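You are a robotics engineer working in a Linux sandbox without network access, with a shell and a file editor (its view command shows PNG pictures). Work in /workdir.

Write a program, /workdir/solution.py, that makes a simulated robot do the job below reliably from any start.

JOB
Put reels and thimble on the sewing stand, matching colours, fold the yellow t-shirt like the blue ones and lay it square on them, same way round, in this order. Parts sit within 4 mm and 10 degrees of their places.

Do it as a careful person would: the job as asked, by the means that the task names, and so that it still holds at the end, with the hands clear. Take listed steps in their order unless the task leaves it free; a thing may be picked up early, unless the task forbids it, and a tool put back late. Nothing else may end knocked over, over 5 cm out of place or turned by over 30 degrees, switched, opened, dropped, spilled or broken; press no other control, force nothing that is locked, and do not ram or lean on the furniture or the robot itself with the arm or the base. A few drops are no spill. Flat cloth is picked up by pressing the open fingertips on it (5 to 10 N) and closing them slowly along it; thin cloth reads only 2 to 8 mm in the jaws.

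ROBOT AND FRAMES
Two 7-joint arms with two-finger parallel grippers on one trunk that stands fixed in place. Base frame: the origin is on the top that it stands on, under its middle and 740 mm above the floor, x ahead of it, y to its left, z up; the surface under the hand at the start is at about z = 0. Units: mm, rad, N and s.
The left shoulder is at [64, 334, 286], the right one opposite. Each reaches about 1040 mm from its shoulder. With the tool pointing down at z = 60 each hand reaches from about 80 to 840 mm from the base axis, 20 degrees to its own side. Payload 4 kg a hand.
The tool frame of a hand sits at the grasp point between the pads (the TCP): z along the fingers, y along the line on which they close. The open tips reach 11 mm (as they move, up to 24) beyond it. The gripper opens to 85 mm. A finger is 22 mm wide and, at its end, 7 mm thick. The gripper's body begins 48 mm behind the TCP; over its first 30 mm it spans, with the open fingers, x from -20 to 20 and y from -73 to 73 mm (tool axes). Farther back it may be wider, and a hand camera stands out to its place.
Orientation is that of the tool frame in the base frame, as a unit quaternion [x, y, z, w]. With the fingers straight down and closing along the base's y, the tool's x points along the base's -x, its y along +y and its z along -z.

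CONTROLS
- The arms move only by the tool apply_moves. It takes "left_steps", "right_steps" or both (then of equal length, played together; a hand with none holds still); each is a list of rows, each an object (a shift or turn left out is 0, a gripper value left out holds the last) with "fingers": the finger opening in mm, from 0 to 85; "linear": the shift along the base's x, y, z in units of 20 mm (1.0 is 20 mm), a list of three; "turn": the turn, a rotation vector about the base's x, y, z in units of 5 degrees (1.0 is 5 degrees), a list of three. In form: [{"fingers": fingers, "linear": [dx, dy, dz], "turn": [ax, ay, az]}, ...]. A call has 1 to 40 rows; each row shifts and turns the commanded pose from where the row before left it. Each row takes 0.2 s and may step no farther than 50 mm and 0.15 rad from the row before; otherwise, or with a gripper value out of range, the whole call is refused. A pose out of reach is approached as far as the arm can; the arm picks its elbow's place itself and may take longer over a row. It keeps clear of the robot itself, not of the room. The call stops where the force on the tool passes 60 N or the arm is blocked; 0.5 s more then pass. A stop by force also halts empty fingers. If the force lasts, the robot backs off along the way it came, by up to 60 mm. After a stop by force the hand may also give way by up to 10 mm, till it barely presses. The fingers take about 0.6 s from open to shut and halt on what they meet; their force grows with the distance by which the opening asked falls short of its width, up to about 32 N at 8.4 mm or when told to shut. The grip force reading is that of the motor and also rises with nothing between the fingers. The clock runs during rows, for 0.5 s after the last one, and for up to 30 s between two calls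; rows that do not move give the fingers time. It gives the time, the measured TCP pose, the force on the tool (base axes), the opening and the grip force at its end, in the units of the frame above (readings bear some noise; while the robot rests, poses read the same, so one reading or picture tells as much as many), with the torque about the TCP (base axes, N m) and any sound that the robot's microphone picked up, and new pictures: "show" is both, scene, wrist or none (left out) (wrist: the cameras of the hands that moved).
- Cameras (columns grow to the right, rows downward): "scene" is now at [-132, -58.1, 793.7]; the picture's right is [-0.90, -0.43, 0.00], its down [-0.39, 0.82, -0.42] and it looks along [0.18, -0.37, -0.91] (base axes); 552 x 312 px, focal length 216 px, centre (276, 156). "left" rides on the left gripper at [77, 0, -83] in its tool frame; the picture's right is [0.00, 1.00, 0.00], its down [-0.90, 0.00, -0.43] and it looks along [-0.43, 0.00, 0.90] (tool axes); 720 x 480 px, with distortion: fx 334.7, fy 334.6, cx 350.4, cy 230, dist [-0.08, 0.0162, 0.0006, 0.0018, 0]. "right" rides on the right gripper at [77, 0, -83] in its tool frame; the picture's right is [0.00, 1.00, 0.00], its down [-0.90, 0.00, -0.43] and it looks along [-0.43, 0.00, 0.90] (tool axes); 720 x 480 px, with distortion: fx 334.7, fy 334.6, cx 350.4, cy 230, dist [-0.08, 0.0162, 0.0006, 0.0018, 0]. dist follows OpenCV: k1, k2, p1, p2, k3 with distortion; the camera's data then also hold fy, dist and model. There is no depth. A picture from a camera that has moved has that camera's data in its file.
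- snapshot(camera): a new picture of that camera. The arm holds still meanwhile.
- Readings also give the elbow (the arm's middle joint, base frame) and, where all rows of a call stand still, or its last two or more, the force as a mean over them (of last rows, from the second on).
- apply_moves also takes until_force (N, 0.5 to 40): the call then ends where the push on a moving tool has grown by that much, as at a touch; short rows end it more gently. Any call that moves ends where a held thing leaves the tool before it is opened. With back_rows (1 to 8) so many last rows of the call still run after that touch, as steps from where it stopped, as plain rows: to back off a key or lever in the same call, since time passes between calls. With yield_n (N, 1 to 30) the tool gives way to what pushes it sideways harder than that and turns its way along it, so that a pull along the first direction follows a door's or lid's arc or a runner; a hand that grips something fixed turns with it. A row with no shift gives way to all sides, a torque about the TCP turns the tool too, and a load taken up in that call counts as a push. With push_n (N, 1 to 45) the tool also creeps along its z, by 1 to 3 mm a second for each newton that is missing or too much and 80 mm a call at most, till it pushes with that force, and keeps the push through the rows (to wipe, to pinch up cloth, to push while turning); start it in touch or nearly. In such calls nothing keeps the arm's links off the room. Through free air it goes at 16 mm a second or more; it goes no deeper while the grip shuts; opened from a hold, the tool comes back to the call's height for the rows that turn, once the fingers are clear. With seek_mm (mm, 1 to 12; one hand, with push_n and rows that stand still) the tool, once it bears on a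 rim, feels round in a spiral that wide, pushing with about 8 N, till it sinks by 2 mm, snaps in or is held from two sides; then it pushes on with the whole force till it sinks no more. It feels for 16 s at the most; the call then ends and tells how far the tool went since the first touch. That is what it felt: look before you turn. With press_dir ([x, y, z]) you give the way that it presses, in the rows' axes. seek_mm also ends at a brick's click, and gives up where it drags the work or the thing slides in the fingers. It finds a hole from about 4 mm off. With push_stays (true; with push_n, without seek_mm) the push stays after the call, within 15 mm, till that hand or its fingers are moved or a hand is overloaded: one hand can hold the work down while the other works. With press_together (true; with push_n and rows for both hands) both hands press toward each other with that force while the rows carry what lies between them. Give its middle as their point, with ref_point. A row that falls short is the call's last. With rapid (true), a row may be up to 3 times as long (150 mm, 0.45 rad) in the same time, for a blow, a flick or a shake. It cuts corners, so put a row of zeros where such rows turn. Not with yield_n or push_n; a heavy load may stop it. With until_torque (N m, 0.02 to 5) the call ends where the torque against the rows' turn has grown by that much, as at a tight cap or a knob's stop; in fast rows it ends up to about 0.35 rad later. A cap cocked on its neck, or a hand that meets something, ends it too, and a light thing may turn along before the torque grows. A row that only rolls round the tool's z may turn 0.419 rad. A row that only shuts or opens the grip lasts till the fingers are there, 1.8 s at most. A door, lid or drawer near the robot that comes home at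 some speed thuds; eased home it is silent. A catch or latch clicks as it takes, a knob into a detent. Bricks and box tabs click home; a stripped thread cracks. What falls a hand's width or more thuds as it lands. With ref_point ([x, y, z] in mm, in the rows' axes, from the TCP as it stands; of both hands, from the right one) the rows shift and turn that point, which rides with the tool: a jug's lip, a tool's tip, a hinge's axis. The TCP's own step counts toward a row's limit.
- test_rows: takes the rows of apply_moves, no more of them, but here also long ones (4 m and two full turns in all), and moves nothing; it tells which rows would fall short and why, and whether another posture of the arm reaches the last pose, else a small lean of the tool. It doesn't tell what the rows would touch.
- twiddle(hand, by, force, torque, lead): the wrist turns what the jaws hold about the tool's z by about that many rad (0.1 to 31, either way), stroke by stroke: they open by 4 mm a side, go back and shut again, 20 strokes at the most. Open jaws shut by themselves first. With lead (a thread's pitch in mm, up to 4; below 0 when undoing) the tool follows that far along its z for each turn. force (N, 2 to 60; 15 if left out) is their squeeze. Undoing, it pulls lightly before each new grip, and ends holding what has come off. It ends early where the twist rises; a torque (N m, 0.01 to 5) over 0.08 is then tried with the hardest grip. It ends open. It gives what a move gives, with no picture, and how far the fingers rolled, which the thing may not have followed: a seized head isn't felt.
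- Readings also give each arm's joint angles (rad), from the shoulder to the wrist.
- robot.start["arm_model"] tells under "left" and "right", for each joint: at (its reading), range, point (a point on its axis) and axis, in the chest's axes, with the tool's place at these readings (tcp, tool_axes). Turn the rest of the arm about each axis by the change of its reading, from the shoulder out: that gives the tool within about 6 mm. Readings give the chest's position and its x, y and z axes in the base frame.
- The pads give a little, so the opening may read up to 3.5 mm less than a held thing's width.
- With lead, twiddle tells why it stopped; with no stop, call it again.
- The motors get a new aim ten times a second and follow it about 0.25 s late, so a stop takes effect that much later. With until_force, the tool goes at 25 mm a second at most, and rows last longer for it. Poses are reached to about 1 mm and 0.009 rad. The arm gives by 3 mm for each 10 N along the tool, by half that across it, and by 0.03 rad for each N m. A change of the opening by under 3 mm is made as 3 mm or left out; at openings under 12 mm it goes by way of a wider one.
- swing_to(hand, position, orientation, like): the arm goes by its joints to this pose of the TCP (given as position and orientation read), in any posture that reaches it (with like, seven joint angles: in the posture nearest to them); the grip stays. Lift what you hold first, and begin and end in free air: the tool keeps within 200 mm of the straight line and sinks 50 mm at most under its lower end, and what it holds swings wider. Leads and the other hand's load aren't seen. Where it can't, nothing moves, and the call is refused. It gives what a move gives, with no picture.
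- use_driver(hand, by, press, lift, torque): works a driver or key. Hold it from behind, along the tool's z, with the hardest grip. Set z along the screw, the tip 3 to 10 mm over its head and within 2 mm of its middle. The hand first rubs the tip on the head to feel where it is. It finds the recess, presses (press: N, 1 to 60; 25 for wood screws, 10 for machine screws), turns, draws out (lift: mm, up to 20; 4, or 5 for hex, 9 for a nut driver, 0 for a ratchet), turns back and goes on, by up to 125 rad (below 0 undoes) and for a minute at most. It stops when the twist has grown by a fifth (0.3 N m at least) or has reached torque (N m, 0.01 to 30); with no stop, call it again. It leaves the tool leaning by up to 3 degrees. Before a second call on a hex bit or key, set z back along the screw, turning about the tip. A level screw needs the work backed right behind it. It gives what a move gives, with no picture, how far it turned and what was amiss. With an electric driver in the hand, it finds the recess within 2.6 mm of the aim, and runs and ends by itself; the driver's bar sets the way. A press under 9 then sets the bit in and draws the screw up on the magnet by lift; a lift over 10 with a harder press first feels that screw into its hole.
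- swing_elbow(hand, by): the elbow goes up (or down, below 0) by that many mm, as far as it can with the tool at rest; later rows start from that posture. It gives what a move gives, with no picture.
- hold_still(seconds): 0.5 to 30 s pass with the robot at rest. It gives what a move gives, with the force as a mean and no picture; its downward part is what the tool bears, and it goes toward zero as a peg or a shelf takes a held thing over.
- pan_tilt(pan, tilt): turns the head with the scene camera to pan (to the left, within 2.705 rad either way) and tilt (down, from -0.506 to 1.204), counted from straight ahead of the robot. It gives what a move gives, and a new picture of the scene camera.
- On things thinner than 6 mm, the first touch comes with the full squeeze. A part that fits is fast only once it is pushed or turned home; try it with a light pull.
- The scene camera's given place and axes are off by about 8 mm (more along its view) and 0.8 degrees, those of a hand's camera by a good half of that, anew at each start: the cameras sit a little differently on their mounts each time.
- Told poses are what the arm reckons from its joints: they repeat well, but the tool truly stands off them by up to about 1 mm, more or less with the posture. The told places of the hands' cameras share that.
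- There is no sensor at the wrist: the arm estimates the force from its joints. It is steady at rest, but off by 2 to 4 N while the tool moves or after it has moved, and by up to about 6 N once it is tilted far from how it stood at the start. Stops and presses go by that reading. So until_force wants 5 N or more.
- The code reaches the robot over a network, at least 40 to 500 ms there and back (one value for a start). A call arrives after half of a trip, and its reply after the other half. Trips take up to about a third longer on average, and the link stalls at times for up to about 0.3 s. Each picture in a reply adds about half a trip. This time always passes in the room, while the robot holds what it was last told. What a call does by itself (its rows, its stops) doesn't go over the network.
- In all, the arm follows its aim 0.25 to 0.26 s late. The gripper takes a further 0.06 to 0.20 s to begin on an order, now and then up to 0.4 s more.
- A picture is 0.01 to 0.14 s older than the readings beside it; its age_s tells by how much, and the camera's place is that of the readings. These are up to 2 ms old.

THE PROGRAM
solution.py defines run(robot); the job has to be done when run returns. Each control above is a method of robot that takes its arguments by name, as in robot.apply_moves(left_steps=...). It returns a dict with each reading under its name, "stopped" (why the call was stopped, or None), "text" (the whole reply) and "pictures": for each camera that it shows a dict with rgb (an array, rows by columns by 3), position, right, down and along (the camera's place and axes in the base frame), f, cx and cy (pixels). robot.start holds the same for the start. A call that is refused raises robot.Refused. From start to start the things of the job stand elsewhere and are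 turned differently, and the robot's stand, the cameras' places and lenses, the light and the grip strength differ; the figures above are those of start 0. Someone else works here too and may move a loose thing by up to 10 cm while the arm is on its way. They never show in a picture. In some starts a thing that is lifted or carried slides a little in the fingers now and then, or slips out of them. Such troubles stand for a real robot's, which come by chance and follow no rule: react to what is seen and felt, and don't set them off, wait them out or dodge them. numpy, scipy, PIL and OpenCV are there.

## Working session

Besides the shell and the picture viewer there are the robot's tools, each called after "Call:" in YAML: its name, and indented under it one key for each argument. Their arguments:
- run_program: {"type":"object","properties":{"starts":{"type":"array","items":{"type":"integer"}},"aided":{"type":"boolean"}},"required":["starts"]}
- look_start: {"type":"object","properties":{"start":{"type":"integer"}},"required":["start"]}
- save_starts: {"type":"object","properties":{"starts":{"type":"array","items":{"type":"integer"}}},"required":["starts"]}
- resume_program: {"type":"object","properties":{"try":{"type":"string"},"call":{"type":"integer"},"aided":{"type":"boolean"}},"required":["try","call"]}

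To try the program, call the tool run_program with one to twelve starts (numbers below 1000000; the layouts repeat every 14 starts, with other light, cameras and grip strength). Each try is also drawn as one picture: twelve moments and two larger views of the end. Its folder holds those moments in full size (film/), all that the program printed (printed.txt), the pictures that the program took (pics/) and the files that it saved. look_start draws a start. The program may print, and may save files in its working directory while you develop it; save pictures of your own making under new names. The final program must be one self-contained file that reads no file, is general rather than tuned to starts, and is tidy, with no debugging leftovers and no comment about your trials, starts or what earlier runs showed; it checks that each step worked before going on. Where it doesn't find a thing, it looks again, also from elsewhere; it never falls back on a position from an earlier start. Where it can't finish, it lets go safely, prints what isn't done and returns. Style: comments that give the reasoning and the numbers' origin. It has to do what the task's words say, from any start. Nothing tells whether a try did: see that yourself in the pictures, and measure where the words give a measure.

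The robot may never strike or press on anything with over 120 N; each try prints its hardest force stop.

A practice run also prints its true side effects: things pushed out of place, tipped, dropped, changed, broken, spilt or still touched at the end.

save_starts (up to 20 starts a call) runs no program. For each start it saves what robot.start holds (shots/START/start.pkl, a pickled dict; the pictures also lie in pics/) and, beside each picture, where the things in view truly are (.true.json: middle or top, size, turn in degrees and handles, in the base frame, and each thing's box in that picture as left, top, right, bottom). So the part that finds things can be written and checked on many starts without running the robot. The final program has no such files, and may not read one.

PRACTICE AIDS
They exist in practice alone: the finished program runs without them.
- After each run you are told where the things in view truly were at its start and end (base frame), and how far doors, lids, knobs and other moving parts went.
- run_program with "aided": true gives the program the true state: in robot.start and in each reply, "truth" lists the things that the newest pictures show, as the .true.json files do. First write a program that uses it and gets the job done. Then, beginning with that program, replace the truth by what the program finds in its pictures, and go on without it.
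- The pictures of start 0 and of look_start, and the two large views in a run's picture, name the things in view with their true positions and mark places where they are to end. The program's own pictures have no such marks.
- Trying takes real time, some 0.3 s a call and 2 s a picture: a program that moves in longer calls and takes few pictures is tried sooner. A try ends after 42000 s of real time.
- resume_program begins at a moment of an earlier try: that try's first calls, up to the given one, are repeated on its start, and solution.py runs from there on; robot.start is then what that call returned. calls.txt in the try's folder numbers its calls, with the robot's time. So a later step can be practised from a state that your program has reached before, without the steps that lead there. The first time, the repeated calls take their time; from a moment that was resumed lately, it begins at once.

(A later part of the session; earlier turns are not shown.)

```bash
cd /workdir && cat src/d_find.py src/g_outline.py
```

```text
# ---------------------------------------------------------------- finding things

def share(views, points, allowed):
    """Which share of each set of points has an allowed kind, over the pictures that show them."""
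    hits = seen = 0
    for view in views:
        kind = view.shows(view.project(points))
        hits, seen = hits + (kind & allowed > 0), seen + (kind > 0)
    return ((hits + 0.004) / (seen + 0.01)).mean(-1)  # a hidden point counts 0.4


def edge_strength(view, curves, in_hand=False):
    """Mean contrast across the edges of each trial; `curves` is trials by edges by points by 3."""
    uv = view.project(curves)
    across = unit(np.gradient(uv, axis=-2))[..., ::-1] * (-1.2, 1.2)
    step = norm(sample(view.colour, uv + across) - sample(view.colour, uv - across))
    return np.where(view.shows(uv) | in_hand, step / (step + 0.4), 0.15).mean((-1, -2))


CLEAR_EDGES = 0.34  # between a part that is there (0.38 and more) and chance edges (0.3 at most)


def peaks(poses, scores, least, apart):
    """The best poses that score enough and lie apart."""
    found = []
    for k in np.argsort(-scores)[:np.count_nonzero(scores > least)]:
        if all(norm(poses[k, :2] - pose[:2]) > apart for pose in found):
            found.append(poses[k])
    return found


def nearest_views(views, point, count=1):
    """The pictures that show most of a spot's surroundings, from nearest."""
    return sorted(views, key=lambda v: norm(v.eye - point) / v.focal[0] / share([v], point + ring(20), ANY) ** 3)[:count]


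class Table:
    """The grey top inside its wooden rim, and how far the room is open beyond it."""

    RIM = 25.0

    def __init__(self, views):
        plan = Plan(views, vec(60, 0), 1400, cell=7.0, z=0.0)
        middle = len(plan.kinds) // 2
        woody = ndimage.binary_dilation(plan.kinds & (WOOD | BROWN))
        self.edges, self.walls = np.zeros((2, 2)), np.zeros((2, 2))
        band = slice(middle - 50, middle + 50)  # the robot's own width is sure to be on the top
        for axis, (wood, seen) in enumerate(((woody, plan.kinds > 0), (woody.T, plan.kinds.T > 0))):
            lines, ends = (wood & seen)[band].sum(0) / (seen[band].sum(0) + 1), []
            for end, way in enumerate((-1, 1)):
                outward = lines[middle::way]
                edge = np.argmax(outward >= min(0.65, outward.max()))
                # Where the floorboards show well beyond the rim, no wall can be nearer.
                floor = plan.cell * np.argmin(np.append(ndimage.maximum_filter1d(outward[edge:], 3) > 0.35, False))
                self.edges[end, axis] = plan.points[middle, middle, axis] + way * (edge + 0.5) * plan.cell
                self.walls[end, axis] = self.edges[end, axis] + way * (floor if floor > 130 else 2 * self.RIM)
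                ends.append(middle + way * edge)
            band = slice(*ends)
        self.middle = at(self.edges.mean(0))

    def inside(self, points):
        """How far within the rim points are."""
        return np.minimum(points[..., :2] - self.edges[0], self.edges[1] - points[..., :2]).min(-1)

    def spots(self, spacing, yaws=(0,), near=None, radius=160, margin=RIM):
        """Poses to try: all over the top, or about a point."""
        low, high = self.edges + vec(-margin, margin)[:, None]
        if near is not None:
            low, high = np.maximum(low, near[:2] - radius), np.minimum(high, near[:2] + radius)
        return combinations(*(np.arange(a, b, spacing) for a, b in zip(low, high)), yaws)


def on_leaflet(*spots):
    """The leaflet is an A3 sheet that leans back by 27 degrees; spots count from the middle of its foot."""
    return np.array([(along, 0.45 * up, 0.89 * up) for along, up in spots])


LEAFLET_PICTURES = on_leaflet((-135, 50), (-98, 30), (-60, 50), (65, 68), (100, 35), (135, 68), (-160, 172), (-110, 172))
LEAFLET_PAPER = on_leaflet((-185, 40), (-175, 110), (-15, 30), (20, 30), (0, 110), (175, 30), (180, 110),
                           (-175, 235), (-67, 225), (68, 225), (100, 283))
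LEAFLET_BULK = np.vstack([on_leaflet((-215, 0), (215, 0), (-215, 305), (215, 305)), [(-215, 195, 0), (215, 195, 0)]])


def find_leaflet(views, table):
    """Where the leaflet stands, from its dark pictures on blank paper, or None."""
    def score(poses):
        return (share(views, placed(LEAFLET_PICTURES, poses), BROWN | DARK | RED | GREEN)
                * share(views, placed(LEAFLET_PAPER, poses), GREY)
                * (table.inside(placed(LEAFLET_BULK, poses)).min(-1) > -60))

    poses = table.spots(28, np.arange(0, 6.28, 0.2))
    facing = norm(placed(-Y, poses) - table.middle) < norm(placed(Y, poses) - table.middle)
    poses = poses[facing]
    fits = [climb(score, pose, (30, 30, 0.2)) for pose in poses[np.argsort(-score(poses))[:8]]]
    pose, value = max(fits, key=lambda fit: fit[1])
    return pose if value > 0.5 else None


PILE_HEIGHT = 42.0                                  # two folded shirts
THREADS = {"red": RED, "green": GREEN, "blue": BLUE, "white": GREY}
DECK, PIN_TOP, POST_TOP = 16.0, 53.0, 62.0          # heights on the stand
STAND_RADIUS, SEAT_RADIUS = 63.6, 18.0
SEATS = ring(43.0, DECK, 4)
STAND_EDGES = np.concatenate([SEATS[:, None] + ring(SEAT_RADIUS, 0, 24), ring(STAND_RADIUS, DECK, 48).reshape(2, 24, 3)])

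Stand = namedtuple("Stand", "middle seats")


def find_stand(views, table, near=None):
    """The stand's middle and its seats by colour, or None."""
    deck = np.vstack([ring(20, DECK, 8), ring(59, DECK, 16)])
    poses = table.spots(7, near=near)
    scores = (share(views, placed(deck, poses), BROWN | WOOD)
              - share(views, placed(ring(82, 6, 16), poses), BROWN | WOOD))
    if scores.max() < 0.35:
        return None
    pose = poses[scores.argmax()]
    view, = nearest_views(views, at(pose))
    poses = pose + combinations(np.arange(-12, 13, 3), np.arange(-12, 13, 3), np.arange(0, 1.57, 0.07))
    inside, around = ((SEATS[:, None] + ring(SEAT_RADIUS + d)).reshape(-1, 3) for d in (-2.5, 2.5))
    scores = share([view], placed(around, poses), BROWN | WOOD) - share([view], placed(inside, poses), BROWN | WOOD)
    pose = climb(lambda p: edge_strength(view, placed(STAND_EDGES, p)), poses[scores.argmax()], (2.5, 2.5, 0.05))[0]
    seats = placed(SEATS, pose)
    fits = np.array([share([view], seats[:, None] + ring(SEAT_RADIUS - 2.5, 0, 24), k) for k in THREADS.values()])
    order = linear_sum_assignment(-fits)[1]
    if np.sort(fits[range(4), order])[1] < 0.2:  # reels hide half of a seat; three colours settle the fourth
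        return None
    return Stand(at(pose, DECK), dict(zip(THREADS, seats[order])))


def stand_again(view, stand):
    """The stand as a close picture shows it, partly hidden by the hand, or None if it has left its place."""
    seats = np.array(list(stand.seats.values())) - at(stand.middle)
    edges = placed(STAND_EDGES, (0, 0, bearing(seats[0])))
    pose = climb(lambda p: edge_strength(view, placed(edges, p)), at(stand.middle), (3, 3, 0.03))[0]
    inside, around = (view.shows(view.project(placed(ring(STAND_RADIUS + d, z, 48), pose)))
                      for d, z in ((-1.5, DECK), (10, DECK / 2)))
    rim = [np.count_nonzero(kind & (BROWN | WOOD)) / (np.count_nonzero(kind) + 1) for kind in (inside, around)]
    if rim[0] - rim[1] < 0.4:
        return None
    return Stand(at(pose, DECK), dict(zip(stand.seats, placed(seats, pose))))


REEL_RADIUS, REEL_HEIGHT, THREAD_RADIUS, HOLE_RADIUS = 14.1, 38.0, 12.0, 3.1
THIMBLE_RADIUS, THIMBLE_HEIGHT, ROUNDING = 9.6, 23.0, 4.3

# A reel, named by its colour, or the thimble; the thimble's axis points to its dome.
Part = namedtuple("Part", "name centre axis")


def size(name):
    """Width and height of a part."""
    return (2 * THIMBLE_RADIUS, THIMBLE_HEIGHT) if name == "thimble" else (2 * REEL_RADIUS, REEL_HEIGHT)


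def extent(part, direction):
    return size(part.name)[int(abs(part.axis @ direction) > 0.7)]


def facing(view, centres, axes):
    """For each pose of a round part: the direction to its front as the camera sees it, to its side, and its axis."""
    side = unit(np.cross(axes, view.eye - centres))
    return np.stack([np.cross(side, axes), side, axes + 0 * side], -2)


def part_edges(view, name, centres, axes, sweep=1.45):
    """The edges that a part shows in each of several like poses, `sweep` rad to either side of its front."""
    look = np.mean((unit(view.eye - centres) * axes).sum(1))
    half = np.array([toward(a) for a in np.linspace(-sweep, sweep, 14)])
    if name == "thimble":
        # The top is a flat ring with a rounded shoulder; its outline is the ring's, grown by the rounding.
        outward = np.outer(half[:, 0], (-look, 0, np.sqrt(1 - look ** 2))) + np.outer(half[:, 1], Y)
        top, foot = (THIMBLE_HEIGHT / 2 - ROUNDING) * UP, -THIMBLE_HEIGHT / 2 * UP
        edges = [top + (THIMBLE_RADIUS - ROUNDING) * unit(outward * (1, 1, 0)) + ROUNDING * outward,
                 foot + np.sign(look) * THIMBLE_RADIUS * half]
        edges += [s * THIMBLE_RADIUS * Y + np.linspace(foot, top, 14) for s in (1, -1)]
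    else:
        end = np.sign(look) * REEL_HEIGHT / 2 * UP
        edges = [s * r * half + end for s in (1, -1) for r in (REEL_RADIUS, HOLE_RADIUS)]
        edges += [REEL_RADIUS * half - end, REEL_RADIUS * half + 0.84 * end, THREAD_RADIUS * half - 0.84 * end]
        edges += [s * THREAD_RADIUS * Y + np.linspace(-0.5 * end, 0.2 * end, 14) for s in (1, -1)]
    edges = edges if sweep > 1 else edges[:-2]
    return centres[:, None, None] + np.array(edges) @ facing(view, centres, axes)[:, None]


def thread_colour(view, part):
    """The colour of a reel's thread, or None where the flange hides too much of it."""
    look = part.axis @ unit(view.eye - part.centre)
    front = np.array([THREAD_RADIUS * toward(a) + z * UP for a in (-0.5, 0, 0.5) for z in (-9, -5, -1, 3)])
    points = part.centre + front @ facing(view, part.centre, np.sign(look) * part.axis)
    shares = {name: share([view], points, kind | DARK * (kind == GREY)) for name, kind in THREADS.items()}
    shares["white"] -= 0.35  # shade and blur make any thread look greyer than it is
    name = max(shares, key=shares.get)
    return name if shares[name] > 0.4 and abs(look) < 0.94 else None


def in_cloth(view, point):
    """Brass has the shirt's colour, but the thimble's patch is under 600 square mm."""
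    labels = ndimage.label(view.kinds == YELLOW)[0]
    label = sample(np.float32(labels), np.round(view.project(point + ring(4)))).max()
    return np.count_nonzero(labels == label) * (norm(view.eye - point) / view.focal[0]) ** 2 > 1800


def part_again(view, part):
    """The part where a picture shows it, within some 8 mm of where it was, or None."""
    centre, strength = climb(lambda c: edge_strength(view, part_edges(view, part.name, c, part.axis[None])),
                             part.centre, (5, 5, 0))
    return part._replace(centre=centre) if strength > CLEAR_EDGES else None


def upright_parts(views, table, near=None):
    """The reels and the thimble that stand on the top."""
    poses, found = table.spots(4, near=near), []
    for name, kind, z, inner, outer, height in (("reel", WOOD | BROWN, REEL_HEIGHT, 9, 20, REEL_HEIGHT),
                                                ("thimble", YELLOW, 12, 5, 24, THIMBLE_HEIGHT)):
        likely = poses[share(views, placed([(inner, 0, z)], poses), kind) > 0.45]
        scores = (share(views, placed(ring(inner, z), likely), kind)
                  - 1.3 * share(views, placed(ring(outer, z, 16), likely), kind | WOOD))
        for pose in peaks(likely, scores, 0.45, 24):
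            for view in nearest_views(views, at(pose, z), 2):
                part = part_again(view, Part(name, at(pose, height / 2), UP))
                if part and (name == "reel" or not in_cloth(view, part.centre)):
                    found.append(part._replace(name=thread_colour(view, part) or name) if name == "reel" else part)
                    break
    return found


def part_colours(view, name, centres, axis):
    """How well the colours at and around each of these places fit a part with this axis."""
    width, height = size(name)
    look = np.mean(unit(view.eye - centres) @ axis)
    front = np.array([toward(a) for a in (-0.9, -0.3, 0.3, 0.9)])

    def found(points, kind):
        return share([view], centres[:, None] + np.vstack(points) @ facing(view, centres, np.sign(look) * axis), kind)

    beside = [(0, side * (width / 2 + 5), z * height) for side in (1, -1) for z in (-0.45, 0, 0.45)]
    if name == "thimble":
        return found([6 * front + z * UP for z in (-8, 0, 8)], YELLOW) * (1 - found(beside, YELLOW))
    thread = found([THREAD_RADIUS * front + z * UP for z in (-10, -3, 4)], THREADS[name] | DARK * (name == "white"))
    flanges = found([13 * front + z * UP for z in (-17.5, 17.5)] + [ring(9, height / 2, 8)], WOOD)
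    return thread * flanges * (1 - found(beside, WOOD))


def likely_poses(views, table, stand, name, near=None):
    """Poses (x, y, z, yaw, pitch) in which a part may have come to rest, and how well the colours fit each."""
    width, height = size(name)
    trials, scores = [np.zeros((0, 5))], [np.zeros(0)]
    for floor in (0, DECK, 25, PILE_HEIGHT):
        spots = table.spots(3.5, near=near, radius=250) + (floor + width / 2) * UP
        on_stand = norm(spots[:, :2] - stand.middle[:2]) < STAND_RADIUS
        spots = spots[(on_stand == (floor == DECK)) & (table.inside(spots) > 0)]
        if len(spots):
            kind = YELLOW if name == "thimble" else WOOD
            about = spots[:, None] + ring(0.4 * height, 0, 20)
            spots = spots[np.any([view.shows(view.project(about)) & kind for view in views], (0, 2))]
        # The template depends on the direction of view, so it is made anew for each square of 100 mm.
        squares = np.unique(spots // 100, axis=0, return_inverse=True)[1].ravel()
        for centres in (spots[squares == k] for k in np.unique(squares)):
            best = nearest_views(views, centres.mean(0), 2)
            for yaw, pitch in [(0, np.pi / 2)] + [(yaw, 0) for yaw in np.arange(12) * np.pi / 12]:
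                middles = centres + (pitch > 0) * (height - width) / 2 * UP
                trials.append(np.column_stack([middles, np.tile((yaw, pitch), (len(middles), 1))]))
                scores.append(np.mean([part_colours(v, name, middles, pointing(yaw, pitch)) for v in best], 0))
    return np.vstack(trials), np.hstack(scores)


def stray_part(views, table, stand, name, near):
    """A part in any pose on the top, the stand or the shirts, from close pictures of two sides; or None."""
    def edges(poses):
        axes = pointing(poses[:, 3], poses[:, 4])
        return np.mean([edge_strength(v, part_edges(v, name, poses[:, :3], axes)) for v in views], 0)

    poses, scores = likely_poses(views, table, stand, name, near)
    best, most = None, 0.33
    for peak in peaks(poses, scores, 0.15, 20)[:5]:
        about = np.flatnonzero(norm(poses[:, :2] - peak[:2]) < 12)
        about = about[np.argsort(-scores[about])]
        for k in about[np.sort(np.unique(poses[about, 2:], axis=0, return_index=True)[1])][:26]:
            if scores[k] > 0.6 * scores[about[0]]:
                pose, strength = climb(edges, poses[k], (3, 3, 3 * (poses[k, 2] > 36), 0.13 * (poses[k, 4] == 0), 0))
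                part = Part(name, pose[:3], pointing(*pose[3:]))
                if strength > most and (not in_cloth(views[0], part.centre) if name == "thimble"
                                        else name in [thread_colour(v, part) for v in views]):
                    best, most = part, strength
    return best


# ---------------------------------------------------------------- seeing the shirts

# A shirt's frame has its origin at the back of the neck, x across and y toward the collar.
# All sizes are measured in pictures.  Outlines run clockwise.
SHIRT_LENGTH, SHIRT_HALF = 405.0, 158.0     # from the neck to the hem, and to the side
FOLD_LENGTH, FOLD_HALF = 201.0, 89.0        # the same for a folded blue shirt


def mirrored(*half):
    """An outline from the points on its side of positive x."""
    half = np.array([at(p) for p in half])
    return np.vstack([half[::-1] * (-1, 1, 1), half])


COLLAR = mirrored((0.5, 1), (30, 4), (52, 11), (62, 2), (FOLD_HALF, -10))
FOLDED = np.vstack([COLLAR, -mirrored((FOLD_HALF, FOLD_LENGTH), (FOLD_HALF, 25))])
SLEEVE = np.array([at(p) for p in ((FOLD_HALF, -10), (150, -37), (252, -96), (202, -176), (165, -169), (167, -240))])


class Patch:
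    """The largest piece of cloth of one colour, as it looks from above."""

    def __init__(self, views, middle, kind, z=4.0, brink=np.inf):
        self.views, self.plan = views, Plan(views, middle, 400, z=z, brink=brink)
        mask = self.plan.patch(self.plan.kinds & kind > 0)
        self.area = mask.sum() * self.plan.cell ** 2
        if self.area < 4000:
            raise Trouble("a shirt is not to be seen")
        cells = np.where(mask, ndimage.distance_transform_edt(mask) - 0.5, 0.5 - ndimage.distance_transform_edt(~mask))
        self.depths = np.float32(cells * self.plan.cell)
        self.rim = self.plan.contour(mask)
        self.middle = (self.rim.min(0) + self.rim.max(0)) / 2

    def depth(self, points):
        """How far inside the outline points are."""
        return sample(self.depths, self.plan.cells(points))

    def inner(self, depth):
        return self.plan.points[self.depths > depth]

    def fit(self, corners, poses, slack):
        """Which share of an edge lies within about `slack` mm of the outline, and runs along it."""
        points, along = outline(corners, 7, closed=False)
        inner, outer = (self.depth(placed(points + d * np.cross(along, UP), poses)) for d in (3, -3))
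        return (np.exp(-((inner + outer) / 2 / slack) ** 2) * np.clip((inner - outer) / 6, 0, 1) ** 2).mean(-1)

    def matches(self, score, slack, yaws=(0, 2 * np.pi)):
        """The frames, with their origins on the outline, that score best, and their scores; the best comes first."""
        poses = np.array([(*p[:2], yaw) for p in self.rim[::len(self.rim) // 300 + 1] for yaw in np.arange(*yaws, 0.08)])
        seeds = peaks(poses, score(poses, 1.8 * slack), -1, 25)[:6]
        return sorted((climb(lambda trials: score(trials, slack), seed, (7, 7, 0.08)) for seed in seeds), key=lambda fit: -fit[1])

    def collar(self, yaws=(0, 2 * np.pi)):
        """The shirt's frame, and the face that shows there: 1 is the front, -1 the back, 0 no collar."""
        def score(poses, slack):
            # The collar's ends stand out like two horns, which chance edges lack.
            horns = (self.depth(placed(mirrored((51, 5)), poses)).min(-1)
                     - self.depth(placed(mirrored((15, 5), (69, 5)), poses)).max(-1))
            sleeves = [[self.fit((edge * (side, 1, 1))[::side], poses, 2.2 * slack)
                        for edge in (SLEEVE[:3], SLEEVE[2:4], SLEEVE[3:])] for side in (1, -1)]
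            return self.fit(COLLAR, poses, slack) + 0.05 * np.clip(horns, -2, 6) + np.cbrt(np.prod(sleeves, 1)).max(0)

        fits = self.matches(score, 4, yaws)
        lines = [self.neckline(pose)[0] if value > 0.55 else 0 for pose, value in fits]
        log('   COLLAR', *[f'{p * (1, 1, 57.3)} {v:.2f} {n:.3f};' for (p, v), n in zip(fits, lines) if v > 0.55 or v == fits[0][1]])
        if max(lines) > 0.025:
            return fits[np.argmax(lines)][0], 1
        # Chance edges score up to 0.86.
        return fits[0][0], int(fits[0][1] > 0.87) * (1 if lines[0] > 0.009 else -1)

    def neckline(self, pose, play=6):
        """How dark the best U-shaped line under the neck is (0.04 on a smooth front, 0.004 at most on the back),
        and the x of its middle, which is looked for within `play` mm."""
        points = placed(np.dstack([*np.meshgrid(np.arange(-100, 101), np.arange(20, -91, -1)), np.full((111, 201), self.plan.z)]), pose)
        view, = nearest_views(self.views, points.mean((0, 1)))
        light = cv2.GaussianBlur(sample(view.colour, view.project(points))[..., 2], (0, 0), 1.0)
        sag, skew, half, power = combinations(np.arange(42, 68, 1.5), np.arange(-12, 13, 3), (57, 61, 65), (2.2, 2.7, 3.3)).T[..., None]
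        t = np.linspace(-0.88, 0.88, 45)
        curves = np.stack([100 + t * half + skew * (1 - t * t), 20 + sag * (1 - np.abs(t) ** power)], -1)
        across = unit(np.gradient(curves, axis=1))[..., ::-1] * (-4, 4)

        def darkness(lines):
            valley = np.minimum(sample(light, lines + across), sample(light, lines - across)) - sample(light, lines)
            return np.clip(valley, -0.06, 0.06).mean(1).max()

        return max((darkness(curves + (x, 0)), x) for x in np.arange(-play, play + 1, 1.5))

    def span(self, pose, xs):
        """The y of the upper and of the lower edge at each x of a shirt's frame."""
        ys = np.arange(450.0, -450, -1)
        inside = self.depth(placed(combinations(xs, ys, [0]).reshape(len(xs), -1, 3), pose)) > 0
        return ys[inside.argmax(1)], ys[-1 - inside[:, ::-1].argmax(1)]

    def cuff(self, pose, side, free):
        """The free point next to a sleeve's upper corner, or None if there is none beyond the shoulder."""
        points = self.inner(8)
        points = points[(self.depth(points) < 11) & free(points)]
        x, y, _ = seen_from(points, pose).T
        ways = np.where((side * x > 135) & (y > -190), np.hypot(side * x - 290, y + 60), np.inf)
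        return at(points[ways.argmin()]) if np.isfinite(ways).any() else None

    def sleeve(self, free):
        """A guess at a sleeve.  Laid down by its diagonal, the shirt runs to a point at the hem, while at
        the other end a sleeve sticks out away from the robot."""
        rim, points = self.rim[::4], self.inner(8)
        first, last = rim[list(np.unravel_index(norm(rim[:, None] - rim).argmax(), (len(rim),) * 2))]
        along = (points - (first + last) / 2) @ unit(last - first)
        along *= np.sign(along[np.abs(along) > norm(last - first) / 2 - 110].sum() + 1e-9)
        return at(points[np.argmax(along + 0.8 * points[:, 0] + 1000 * free(points))])

    def far_end(self, length):
        """The frame of the body's end that faces away from the robot, from so much of both sides, and its score."""
        edge = -mirrored((SHIRT_HALF, 0), (SHIRT_HALF, -length))
        return self.matches(lambda *trial: np.cbrt(np.prod([self.fit(edge[k:k + 2], *trial) for k in range(3)], 0)), 9, (0.7, 2.5))[0]

    def waist(self):
        """If the body lies flat: the hem's frame, and in it the hem's two ends, set 20 mm in."""
        pose, value = self.far_end(180)
        log('   HEM', pose * (1, 1, 57.3), round(value, 2), self.area)
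        if value < 0.55 or self.depth(placed(combinations((-115, 0, 115), (25, 120, 215, 260), [0]), pose)).min() < 0:
            return None
        spots = []
        for side in (-1, 1):
            hem, edge = self.depth(placed([[(side * 130, 12, 0)] * 5, [(side * 140, y, 0) for y in range(150, 200, 10)]], pose))
            spots.append((side * (140 + np.median(edge) - 20), 12 - hem[0], 0))
        return pose, np.array(spots)

    def halved(self):
        """The shirt's frame, if it lies front up with a straight fold at the right length from the neck."""
        xs, (pose, value) = np.arange(-120, 121, 10), self.far_end(30)
        slope, offset = np.polyfit(xs, self.span(pose, xs)[1], 1)
        pose = vec(*placed((0, offset, 0), pose)[:2], pose[2] + slope)
        tops, fold = self.span(pose, xs)
        length = tops[np.abs(xs) < 25].min()
        if np.abs(fold).max() > 10 or not 190 < length < 219:
            log('   HALVED', round(value, 2), length, np.abs(fold).max())
            return None
        # The hem may peep out a little beyond the neck.
        darkness, x = max(self.neckline(vec(*placed((0, length - peep, 0), pose)[:2], pose[2]), 24) for peep in (0, 8))
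        log('   HALVED', round(value, 2), length, np.abs(fold).max(), round(darkness, 3), x)
        return vec(*placed((x, length, 0), pose)[:2], pose[2]) if darkness * value > 0.019 else None

    def flaws(self, pile):
        """By how much the outline misses each rule for a neat fold on the pile, as a share of what is allowed."""
        rim = seen_from(self.rim, pile)[:, :2]
        off = rim - rim.mean(0)
        edges = np.array([[np.median(rim[sign * off[:, k] > np.abs(off[:, 1 - k]), k]) for k in (0, 1)] for sign in (-1, 1)])
        errors = edges - ((-FOLD_HALF, -FOLD_LENGTH), (FOLD_HALF, 2))
        necks = placed(combinations([edges[:, 0].mean()], edges[1, 1] + (-16, -8, 0), [0]), pile)
        lines = [self.neckline(vec(*neck[:2], pile[2]), 15)[0] for neck in necks]
        log('   EDGES', errors.ravel(), np.abs(edges - (rim.min(0), rim.max(0))).ravel(), np.array(lines) * 1000)
        # The job allows 25 mm and, for what sticks out, 15 mm; a fifth is kept for the error of measuring.
        return {"edges": np.abs(errors).max() / 20, "size": np.abs(errors[1] - errors[0]).max() / 20,
                "sticking out": np.abs(edges - (rim.min(0), rim.max(0) - (0, 10))).max() / 12,
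                "corners": (1 - self.area / np.prod(edges[1] - edges[0])) / 0.07, "collar": 0.018 / max(*lines, 1e-3)}
```

```bash
cd /workdir && cat src/f_parts.py src/h_pair.py
```

```text
# ---------------------------------------------------------------- reels and thimble

LEANS = (0, -0.2, 0.2, -0.35, 0.4, 0.55, 0.7)   # close to its own foot an arm can only come in leaning
# A quarter turn that starts at this lean keeps both camera and wrist 30 mm over the top.
TIPPING_LEAN = -0.6
CARRY = POST_TOP + 22               # height of a carried part's foot; it may slide 20 mm in the fingers


def grip_reach(height, lean):
    """How far beyond the TCP a part's middle sits when the 22 mm wide fingertips stay 2.5 mm over its foot."""
    return finger_reach(25) - (height / 2 - 2.5 - 11 * np.sin(abs(lean))) / np.cos(lean)


def best_yaw(body, hand, centre, lean, reach, fingers):
    """The cost of the easiest way round to hold a round part at a place, and that grip."""
    keys = [Key(centre, leaning(yaw, lean), fingers, EXACT, reach) for yaw in YAWS]
    return cheapest((grip_cost(body, hand, key), key) for key in keys)


def held_pose(view, R, part):
    """Where a part sits in the fingers, which let it slide and swing only in their own plane."""
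    def poses(trials):
        return (part.centre + trials[:, :1] * R[:, 0] + trials[:, 1:2] * R[:, 2],
                Rot.from_rotvec(trials[:, 2:] * R[:, 1]).apply(part.axis))

    def score(trials):
        doubt = 0.012 if part.name == "thimble" else 0.002  # the gleam on brass has edges of its own
        return (edge_strength(view, part_edges(view, part.name, *poses(trials), 0.9), True)
                - doubt * np.minimum(norm(trials * (1, 1, 30)), 12))

    trials = combinations(np.arange(-8, 8.1, 0.7), np.arange(-4, 18.1, 0.7), np.arange(-0.36, 0.37, 0.06))
    best = climb(score, trials[score(trials).argmax()], (1, 1, 0.07))[0]
    return Part(part.name, *(a[0] for a in poses(best[None])))


class Sewing:
    """Puts each reel on the pin of its colour, then the thimble on the post."""

    def __init__(self, scene, views):
        self.scene, self.body, self.table = scene, scene.body, scene.table
        self.stand = find_stand(views, self.table)
        self.glimpsed = [p.centre for p in upright_parts(views, self.table)]
        self.parts, self.lost = {}, {}
        self.hand = self.origin = self.width = None

    # ---- knowing where things are

    def name_parts(self):
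        """The survey shows the reels from above and to 1 cm; their threads need a closer look from aside."""
        def off_stand(point):
            return norm(at(point - self.stand.middle)) > STAND_RADIUS + 8

        while self.glimpsed:
            spot = self.glimpsed.pop()
            if off_stand(spot) and all(norm(p.centre - spot) > 18 for p in self.parts.values()):
                found = upright_parts([self.scene.look_at(spot, 0.5, 290)], self.table, spot)
                self.parts.update((p.name, p) for p in found if p.name != "reel" and off_stand(p.centre))

    def note_room(self, wanted=None):
        things = [(*p.centre[:2], size(p.name)[0] / 2, size(p.name)[1]) for p in self.parts.values() if p.name != wanted]
        things += [(*seat[:2], REEL_RADIUS, DECK + REEL_HEIGHT) for seat in self.stand.seats.values()]
        things += [(*self.stand.middle[:2], r, z) for r, z in ((STAND_RADIUS, DECK), (THIMBLE_RADIUS, POST_TOP + 5))]
        self.body.room.things["sewing"] = things

    def goal(self, name):
        """The middle of a part in its place; the thimble hangs on the post 6 mm under the post's top."""
        if name == "thimble":
            return at(self.stand.middle, POST_TOP - 6)
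        return self.stand.seats[name] + REEL_HEIGHT / 2 * UP

    def missing(self, variant):
        """Finds the stand anew and gives the parts that are not in their places on it."""
        self.stand = self.stand or find_stand(self.scene.survey(variant), self.table)
        if self.stand:
            view = self.scene.look_at(self.stand.middle, 0.22, 260)
            self.stand = find_stand([view], self.table, self.stand.middle) or stand_again(view, self.stand)
        if not self.stand:
            raise Trouble("the stand is not to be seen")
        self.note_room()
        names = []
        for name in (*THREADS, "thimble"):
            part = part_again(view, Part(name, self.goal(name), UP))
            top, kind = (ring(6, 9), YELLOW) if name == "thimble" else (ring(9, REEL_HEIGHT / 2), WOOD | BROWN)
            if not part or norm(part.centre - self.goal(name)) > 4 or share([view], part.centre + top, kind) < 0.7:
                names.append(name)
        return names

    def search(self, name, variant):
        """Finds a part anew in whatever pose it lies: about where it was lost, else anywhere on the top."""
        def spots():
            if name in self.lost:
                yield self.lost.pop(name)
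            yield from peaks(*likely_poses(self.scene.survey(variant), self.table, self.stand, name), 0.12, 150)[:3]

        for spot in spots():
            for _ in range(2):  # far off the middle of the pictures the pose is too rough
                views = [self.scene.look_at(at(spot, 15), 0.5, 280)]
                views.append(self.scene.look_at(at(spot, 15), 0.5, 280, bearing(views[0].eye - spot[:3]) + vec(2, -2)))
                part = stray_part(views, self.table, self.stand, name, spot)
                if not part or norm(part.centre[:2] - spot[:2]) < 90:
                    break
                spot = part.centre
            if part:
                return self.way_round(part) if name == "thimble" else part
        raise Trouble(f"the {name} part is not to be seen")

    def way_round(self, thimble):
        """Points the thimble's axis to its dome: the other end shows its dark inside."""
        def light(end):
            spot = thimble.centre + THIMBLE_HEIGHT / 2 * end
            view = self.scene.look_at(spot, 0.2, 200) if end[2] > 0.7 else self.scene.look_at(spot, 0.75, 220, [bearing(end)])
            disc = spot + np.vstack([ring(2), ring(5)]) @ facing(view, spot, end)
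            return np.median(sample(view.colour, view.project(disc))[:, 2])

        # From above, the dome is at least as bright as the top, and the inside half as bright at most.
        other = np.log(0.7) if thimble.axis[2] > 0.7 else light(-thimble.axis)
        return thimble._replace(axis=thimble.axis * np.sign(light(thimble.axis) - other))

    # ---- handling

    def holding(self):
        return abs(self.body.opening(self.hand) + 2 - self.width) < 4  # the pads give by about 2 mm

    def pick(self, part, take):
        """Takes a part up after a last look from just above; gives it as it sits in the tool frame."""
        body, hand = self.body, self.hand
        view = self.scene.look_from(hand, take._replace(p=take.p + 70 * UP), take._replace(p=take.p + 45 * UP))
        seen = part_again(view, part)
        if not seen or (part.name in THREADS and thread_colour(view, seen) not in (None, part.name)):
            raise Trouble(f"the {part.name} part is not where it was")
        way = seen.centre - body.position(hand, take.reach)
        body.shift({hand: at(way)})
        body.shift({hand: way[2] * UP}, step=5, until_force=10)
        self.width, R = extent(part, take.R[:, 1]), body.axes(hand)
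        if norm(body.position(hand, take.reach) - seen.centre) > 5:
            raise Trouble("the fingers met something on their way down")
        body.grip([hand], self.width - 10)
        if not self.holding():
            raise Trouble(f"the {part.name} part is not in the fingers")
        held = Part(part.name, (seen.centre - body.position(hand)) @ R * (1, 0, 1), part.axis @ R)
        self.origin = Key(body.position(hand), R, take.fingers, EXACT)
        body.shift({hand: (CARRY + extent(part, UP) / 2 - seen.centre[2]) * UP}, step=30)
        return held

    def set_down(self, put):
        body, hand = self.body, self.hand
        over = put._replace(fingers=None)
        body.travel(hand, over._replace(p=put.p + CARRY * UP), over._replace(p=put.p + 22 * UP))
        body.shift({hand: (put.p - body.position(hand, put.reach))[2] * UP}, step=4, until_force=7)
        self.let_go(put.fingers)

    def let_go(self, opening):
        body, hand = self.body, self.hand
        body.grip([hand], *np.minimum((body.opening(hand) + 5, opening), 85))
        self.origin = None
        body.shift({hand: max(140 - body.position(hand)[2], 1) * UP}, step=25)

    def tip(self, part):
        """Turns a fallen part toward upright by a quarter; from a cramped place it is only moved into the open."""
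        body, plans = self.body, []
        for hand in HANDS:
            for quarter, yaw in enumerate(bearing(part.axis) + YAWS[::4]):
                turns = part.axis[2] < -0.7 or quarter == 0 or (quarter == 2 and part.name in THREADS)
                for lean in LEANS + (TIPPING_LEAN,) * int(turns):
                    R = leaning(yaw, lean)
                    take = Key(part.centre, R, extent(part, R[:, 1]) + 14, EXACT, grip_reach(extent(part, UP), lean))
                    plans.append((grip_cost(body, hand, take) + (lean != TIPPING_LEAN) * (1 + abs(lean)), hand, lean, quarter, take))
        _, self.hand, lean, quarter, take = cheapest(plans)
        spot = self.scene.open_spot(self.hand, part.centre)
        if lean == TIPPING_LEAN:
            height = sum(size(part.name)) - extent(part, UP)
            take = take._replace(reach=max(take.reach, grip_reach(height, lean + np.pi / 2)))
            put = best_yaw(body, self.hand, at(spot, height / 2), lean + np.pi / 2, take.reach, take.fingers)[1]
        else:
            put = best_yaw(body, self.hand, at(spot, extent(part, UP) / 2), TIPPING_LEAN, take.reach, take.fingers)[1]
            put = put._replace(R=leaning(bearing(put.R[:, 0]) + quarter * np.pi / 2, lean))
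        body.make_way(self.hand, [take, put])
        self.pick(part, take)
        self.set_down(put)

    def seat(self, part):
        """Takes an upright part to its place."""
        body, (width, height), plans = self.body, size(part.name), []
        for lean in LEANS:
            for hand in sorted(HANDS, key=lambda h: norm(body.arm[h].shoulder - self.stand.middle)):
                if not plans or cheapest(plans)[0] > 0.25 + 3 * lean ** 2:
                    cost, take = best_yaw(body, hand, part.centre, lean, grip_reach(height, lean), width + 22)
                    more, put = best_yaw(body, hand, self.goal(part.name), lean, take.reach, width + 12)
                    plans.append((cost + more + 3 * lean ** 2, hand, take, put))
        _, self.hand, take, put = cheapest(plans)
        body.make_way(self.hand, [take, put])
        held = self.pick(part, take)
        body.travel(self.hand, put._replace(p=at(put.p, CARRY + height / 2), fingers=None))
        for _ in range(4):
            held, home = self.insert(held)
            if home:
                return self.let_go(put.fingers)
            body.shift({self.hand: 15 * UP})
        raise Trouble(f"the {part.name} part does not go onto its place")

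    def insert(self, held):
        """One go from just over the place.  Part and stand are measured in one picture, so its errors cancel."""
        body, hand, name = self.body, self.hand, held.name
        view, tcp, R = self.scene.eyes.look(hand), body.position(hand), body.axes(hand)
        (width, height), top = size(name), POST_TOP if name == "thimble" else PIN_TOP
        part = held_pose(view, R, Part(name, tcp + R @ held.centre, R @ held.axis))
        held = Part(name, (part.centre - tcp) @ R, part.axis @ R)
        if not self.holding() or (name in THREADS and thread_colour(view, part) not in (None, name)):
            raise Trouble(f"the fingers do not hold the {name} part")
        view.cover(part.centre + np.vstack([ring(width / 2 + 1, z) for z in (-height / 2, height)]))
        stand = stand_again(view, self.stand)
        if not stand:
            raise Trouble("the stand is not where it was")
        self.stand, depth = stand, top + height / 2 - self.goal(name)[2]

        def way():
            return self.goal(name) - body.position(hand) - body.axes(hand) @ held.centre

        R = Rot.from_rotvec(np.cross(part.axis, UP)).as_matrix() @ R
        body.move({hand: Key(self.goal(name) + (depth + 5) * UP - R @ held.centre, R, None, EXACT)}, step=15)
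        body.shift({hand: at(way())})
        body.shift({hand: (way()[2] - 1) * UP}, step=4, until_force=7)
        log('   DOWN', way())
        if -way()[2] > depth / 2 and self.holding():
            body.play({hand: [{}] * 2}, push_n=9, seek_mm=4, press_dir=[0, 0, -1])
            log('   SEEK', way())
        return held, -way()[2] < depth / 2  # from half way on it can only slide home

    def fetch(self, name, variant):
        """One step for a part: onto the stand if it is upright, else toward upright.  Tells whether it is on."""
        self.note_room(name)
        part = self.parts.pop(name, None) or self.search(name, variant)
        if part.axis[2] > 0.7 and norm(part.centre - self.goal(name)) < 4:
            return True
        try:
            (self.seat if part.axis[2] > 0.7 else self.tip)(part)
        except Trouble:
            if self.origin and self.holding():
                self.body.unjam()
                self.set_down(self.origin)
            else:
                self.let_go(self.body.opening(self.hand) + 5)
            raise
        finally:
            self.lost[name] = self.body.position(self.hand)
        return part.axis[2] > 0.7

    def run(self, doubt=False):
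        """Gives the parts that are not in their places at the end.  In doubt, it first looks which are."""
        names, doubt, checked = [*THREADS, "thimble"], doubt or not self.stand, False
        tries = dict.fromkeys(names, 0)
        for step in range(24):
            try:
                self.body.unjam()
                if doubt:
                    names, doubt, checked = self.missing(step), False, True
                self.name_parts()
                name = next((name for name in names if tries[name] < 7), None)
                if not name and checked:
                    break
                doubt, checked = not name, False
                if name:
                    tries[name] += 1
                    if self.fetch(name, tries[name]):
                        names.remove(name)
            except Trouble as trouble:
                log('   TROUBLE', trouble)
                doubt = True
        return names


# ---------------------------------------------------------------- cloth in two hands

# Both hands, as the ends of a line: they are `half` mm to either side of (x, y, z) and face along
# `angle`, with the wrists leaning ahead by `lean` and the left hand `rise` mm above the middle.
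Line = namedtuple("Line", "x y z angle half lean rise", defaults=(0, 0))
LEVEL = (25, 1, 3)      # firmness that keeps both fingertips equally high
LOOSE = (1, 1, 3)


def ends(lines, hand):
    x, y, z, angle, half, _, rise = np.moveaxis(np.asarray(lines, float), -1, 0)
    return np.stack([x, y, z], -1) + SIDE[hand] * np.stack([-half * np.sin(angle), half * np.cos(angle), rise], -1)


def line_through(left, right):
    across = (left - right) / 2
    return Line(*(left + right) / 2, wrap(bearing(across) - np.pi / 2), norm(across[:2]), 0, across[2])


def laid_out(lines, poses):
    """Lines that are given in a shirt's frame, for the shirt at one pose or at many."""
    lines, poses = np.asarray(lines, float), np.asarray(poses, float)
    result = lines + np.zeros(poses.shape[:-1] + (1, 1))
    result[..., :3], result[..., 3] = placed(lines[:, :3], poses), wrap(lines[:, 3] + poses[..., 2:])
    return result


class Pair:
    """Pinches cloth and carries it in both hands."""

    def __init__(self, scene):
        self.body, self.table = scene.body, scene.table
        self.yaws = dict.fromkeys(HANDS, 0.0)   # where each hand's camera is, counted from the line's angle

    def line(self):
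        return line_through(*(self.body.position(h, BITE) for h in HANDS))

    def holds(self, hand):
        return 0.6 < self.body.opening(hand) < 22

    def keys(self, lines, yaws=None, opening=None):
        """Waypoints for carrying cloth or, with an opening, for pinching it."""
        ways = {h: [] for h in HANDS}
        for line in lines:
            # Aloft, hands that are one behind the other lean to their own sides, so that the forearms do not cross.
            ahead = unit(sum(unit(at(line) - at(arm.shoulder)) for arm in self.body.arm.values()))
            spread = max(85 - line[4] * toward(line[3]) @ ahead, 0) / 310 * np.clip(line[2] / 150 - 0.7, 0, 1)
            for h, yaw in (yaws or self.yaws).items():
                R = turn(ahead, -SIDE[h] * spread) @ turn(UP, line[3]) @ turn(Y, line[5]) @ leaning(yaw)
                ways[h].append(Key(ends(line, h), R, opening, LEVEL if opening else LOOSE, BITE, bool(opening)))
        return ways

    def sweep(self, first, last):
        """Lines from one to another, bowed out so that hands and hanging cloth pass in front of mast and feet."""
        def cramped(line):
            cloth = np.linspace(ends(line, "left"), ends(line, "right"), 7)
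            return (norm(cloth[:, None, :2] - np.array(self.body.room.fixed)[:, :2]).min() < 190
                    or any(norm(at(ends(line, h) - arm.shoulder)) < 300 for h, arm in self.body.arm.items()))

        first, last = vec(*first), vec(*last)
        count = int(max(abs(last[3] - first[3]) / 0.5, norm(last[:2] - first[:2]) / 110)) + 1
        lines = np.linspace(first, last, count + 1)[1:]
        for line in lines[:-1]:
            while cramped(line):
                line[0] += 10
        return list(lines)

    # ---- planning

    def awkward(self, lines):
        """A quick measure of how hard some lines are to reach, good enough to rank thousands of sites."""
        cost = (np.maximum(np.abs(lines[..., 1]) - 300, 0) / 130) ** 2  # far aside, the next stage is out of reach
        for hand, arm in self.body.arm.items():
            points = ends(lines, hand)
            near, far = norm(points[..., :2] - arm.shoulder[:2]), norm(points + 150 * UP - arm.shoulder)
            cost += (np.maximum(290 - near, 0) / 120) ** 4 + (np.maximum(far - 700, 0) / 230) ** 4
            cost += (np.maximum(80 - self.body.room.gap(points + 90 * UP), 0) / 30) ** 2
            cost += (np.maximum(35 - self.body.room.gap(points), 0) / 10) ** 2
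            cost += (np.maximum(130 - points[..., 0], 0) / 30) ** 2  # in front of mast and feet
            cost += 6 * sum(norm(points - p) < 50 for p in self.body.missed[hand])
        return cost.sum(-1)

    def sites(self, path, shape, droop=0.0):
        """For each of a few directions, the best place at which to lay cloth along a path, as (cost, pose).  The rows
        of `shape` give, for some y of the path's frame, the cloth's half width and how little an overlap matters there.
        Of an overhang at the front edge, the share `droop` is forgiven."""
        along, halves, spares = np.transpose(shape)
        cloth = np.array([(s * np.interp(y, along, halves), y, 0) for s in np.linspace(-1, 1, 9)
                          for y in np.linspace(along[0], along[-1], 6)])
        floor = Plan([], self.table.middle, 900, cell=10.0, z=10.0)
        free = np.float32(np.minimum(self.body.room.gap(floor.points), self.table.inside(floor.points) + self.table.RIM))
        for angle in np.linspace(-0.7, 0.7, 7):
            poses = self.table.spots(15, [angle - path[-1].angle], margin=-10)
            poses = poses[poses[:, 0] > 100]
            points = placed(cloth, poses)
            points[..., 0] -= droop * np.maximum(points[..., 0] - self.table.edges[1, 0], 0)
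            gaps = sample(free, floor.cells(points)) + np.interp(cloth[:, 1], along, spares)
            costs = ((np.maximum(20 - gaps, 0) / 15) ** 2 + (np.maximum(80 - gaps, 0) / 200) ** 2).sum(1)
            costs += self.awkward(laid_out(path, poses))
            yield costs.min(), poses[costs.argmin()]

    def route(self, take, middle, start):
        """Lines that peel cloth up toward its middle and carry it, hanging, to where its laying starts."""
        take, start = Line(*take), Line(*start)
        x, y = (middle[:2] + take[:2]) / 2
        # With one hand behind the other, the near one would rise into the other's forearm: they turn aside.
        inward = abs(np.sin(take.angle)) * (np.clip(y, -200, 200) - y)
        top = start._replace(x=max(x, take.x), y=y + inward, z=start.z + 25, angle=np.clip(take.angle, -1, 1))
        return [top._replace(x=x, y=y + inward / 2, z=take.z + 130), top, *self.sweep(top, start)]

    def plan(self, folds, middle, bound=np.inf, twist=np.pi / 2):
        """The easiest way to make one of some folds, each a line to pinch and lines to lay: (cost, yaws, *fold).
        The fingers close at the angle `twist` to the line."""
        options = []
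        for take, lay in folds:
            for yaws in combinations(*[(twist, twist - np.pi)] * 2):
                yaws = dict(zip(HANDS, yaws))
                grips, keys = self.keys([take], yaws, 30), self.keys([*self.route(take, middle, lay[0]), *lay[1::2]], yaws)
                ways = {h: grips[h] + keys[h] for h in HANDS}
                options.append((self.body.effort(grips), ways, yaws, take, lay))
        best = (bound,)
        for _, ways, *fold in sorted(options, key=lambda option: option[0]):
            best = cheapest([best, (self.body.effort(ways, best[0]), *fold)])
        return best

    # ---- moving

    def pinch(self, grips, least=1.5):
        """Sets the open fingertips on cloth that lies at each key's height, and shuts them on `least` mm or more of it."""
        body, hands = self.body, list(grips)
        for heights, deeper in (((110, 40), 0.5), ((40,), 2.5)):
            body.move({h: [grips[h]._replace(p=grips[h].p + z * UP) for z in heights] for h in hands})
            rows = {}
            for h in hands:
                # The lowest corner of the shut fingers is to graze what lies under the cloth.
                depth = body.position(h, TIP - deeper)[2] - 11 * abs(body.axes(h)[2, 0]) - grips[h].p[2]
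                rises = [-0.4 * depth] * 2 + [-0.1 * depth] * 2 + [0.05] * 6 + [5] * 2
                rows[h] = [{"linear": [0, 0, float(rise) / 20], "fingers": grips[h].fingers * (k < 5)} for k, rise in enumerate(rises)]
            body.play(rows)
            hands = [h for h in hands if not self.holds(h) or body.opening(h) < least]
            if not hands:
                return
        self.let_go(grips)
        raise Trouble("the fingers shut on too little")

    def take(self, line, opening, least=1.5):
        """Pinches with both hands at the ends of a line."""
        here, grips = self.line(), {h: keys[0] for h, keys in self.keys([line], opening=opening).items()}
        way = self.sweep(here._replace(half=max(here.half, 150)), line._replace(z=line.z + 200, half=max(line.half, 150)))
        self.body.move({h: [key._replace(p=ends(over, h), firm=LOOSE) for over in way[len(way) // 2 - 1:]]
                        for h, key in grips.items()})
        self.pinch(grips, least)

    def lay(self, route, lines):
        """Carries the cloth along a route and lays it down."""
        self.body.move(self.keys(route))
        PEEK('hang')
        self.body.move(self.keys(lines[1:]), step=28)
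        PEEK('laid')
        self.let_go(HANDS)
        here = self.line()
        if abs(here.angle) > 0.8:
            # One behind the other, neither hand could leave by itself.
            way = self.sweep(here._replace(z=200, half=max(here.half, 120)), Line(max(here.x, 300), here.y, 300, 0, 150))
            self.body.move({h: [Key(ends(line, h), DOWN, None, LOOSE, BITE) for line in way[len(way) // 2 - 1:]] for h in HANDS})

    def let_go(self, hands, opening=30):
        self.body.grip(hands, opening)
        self.body.shift({h: 30 * UP - 50 * self.body.axes(h)[:, 2] for h in hands}, step=28)
```

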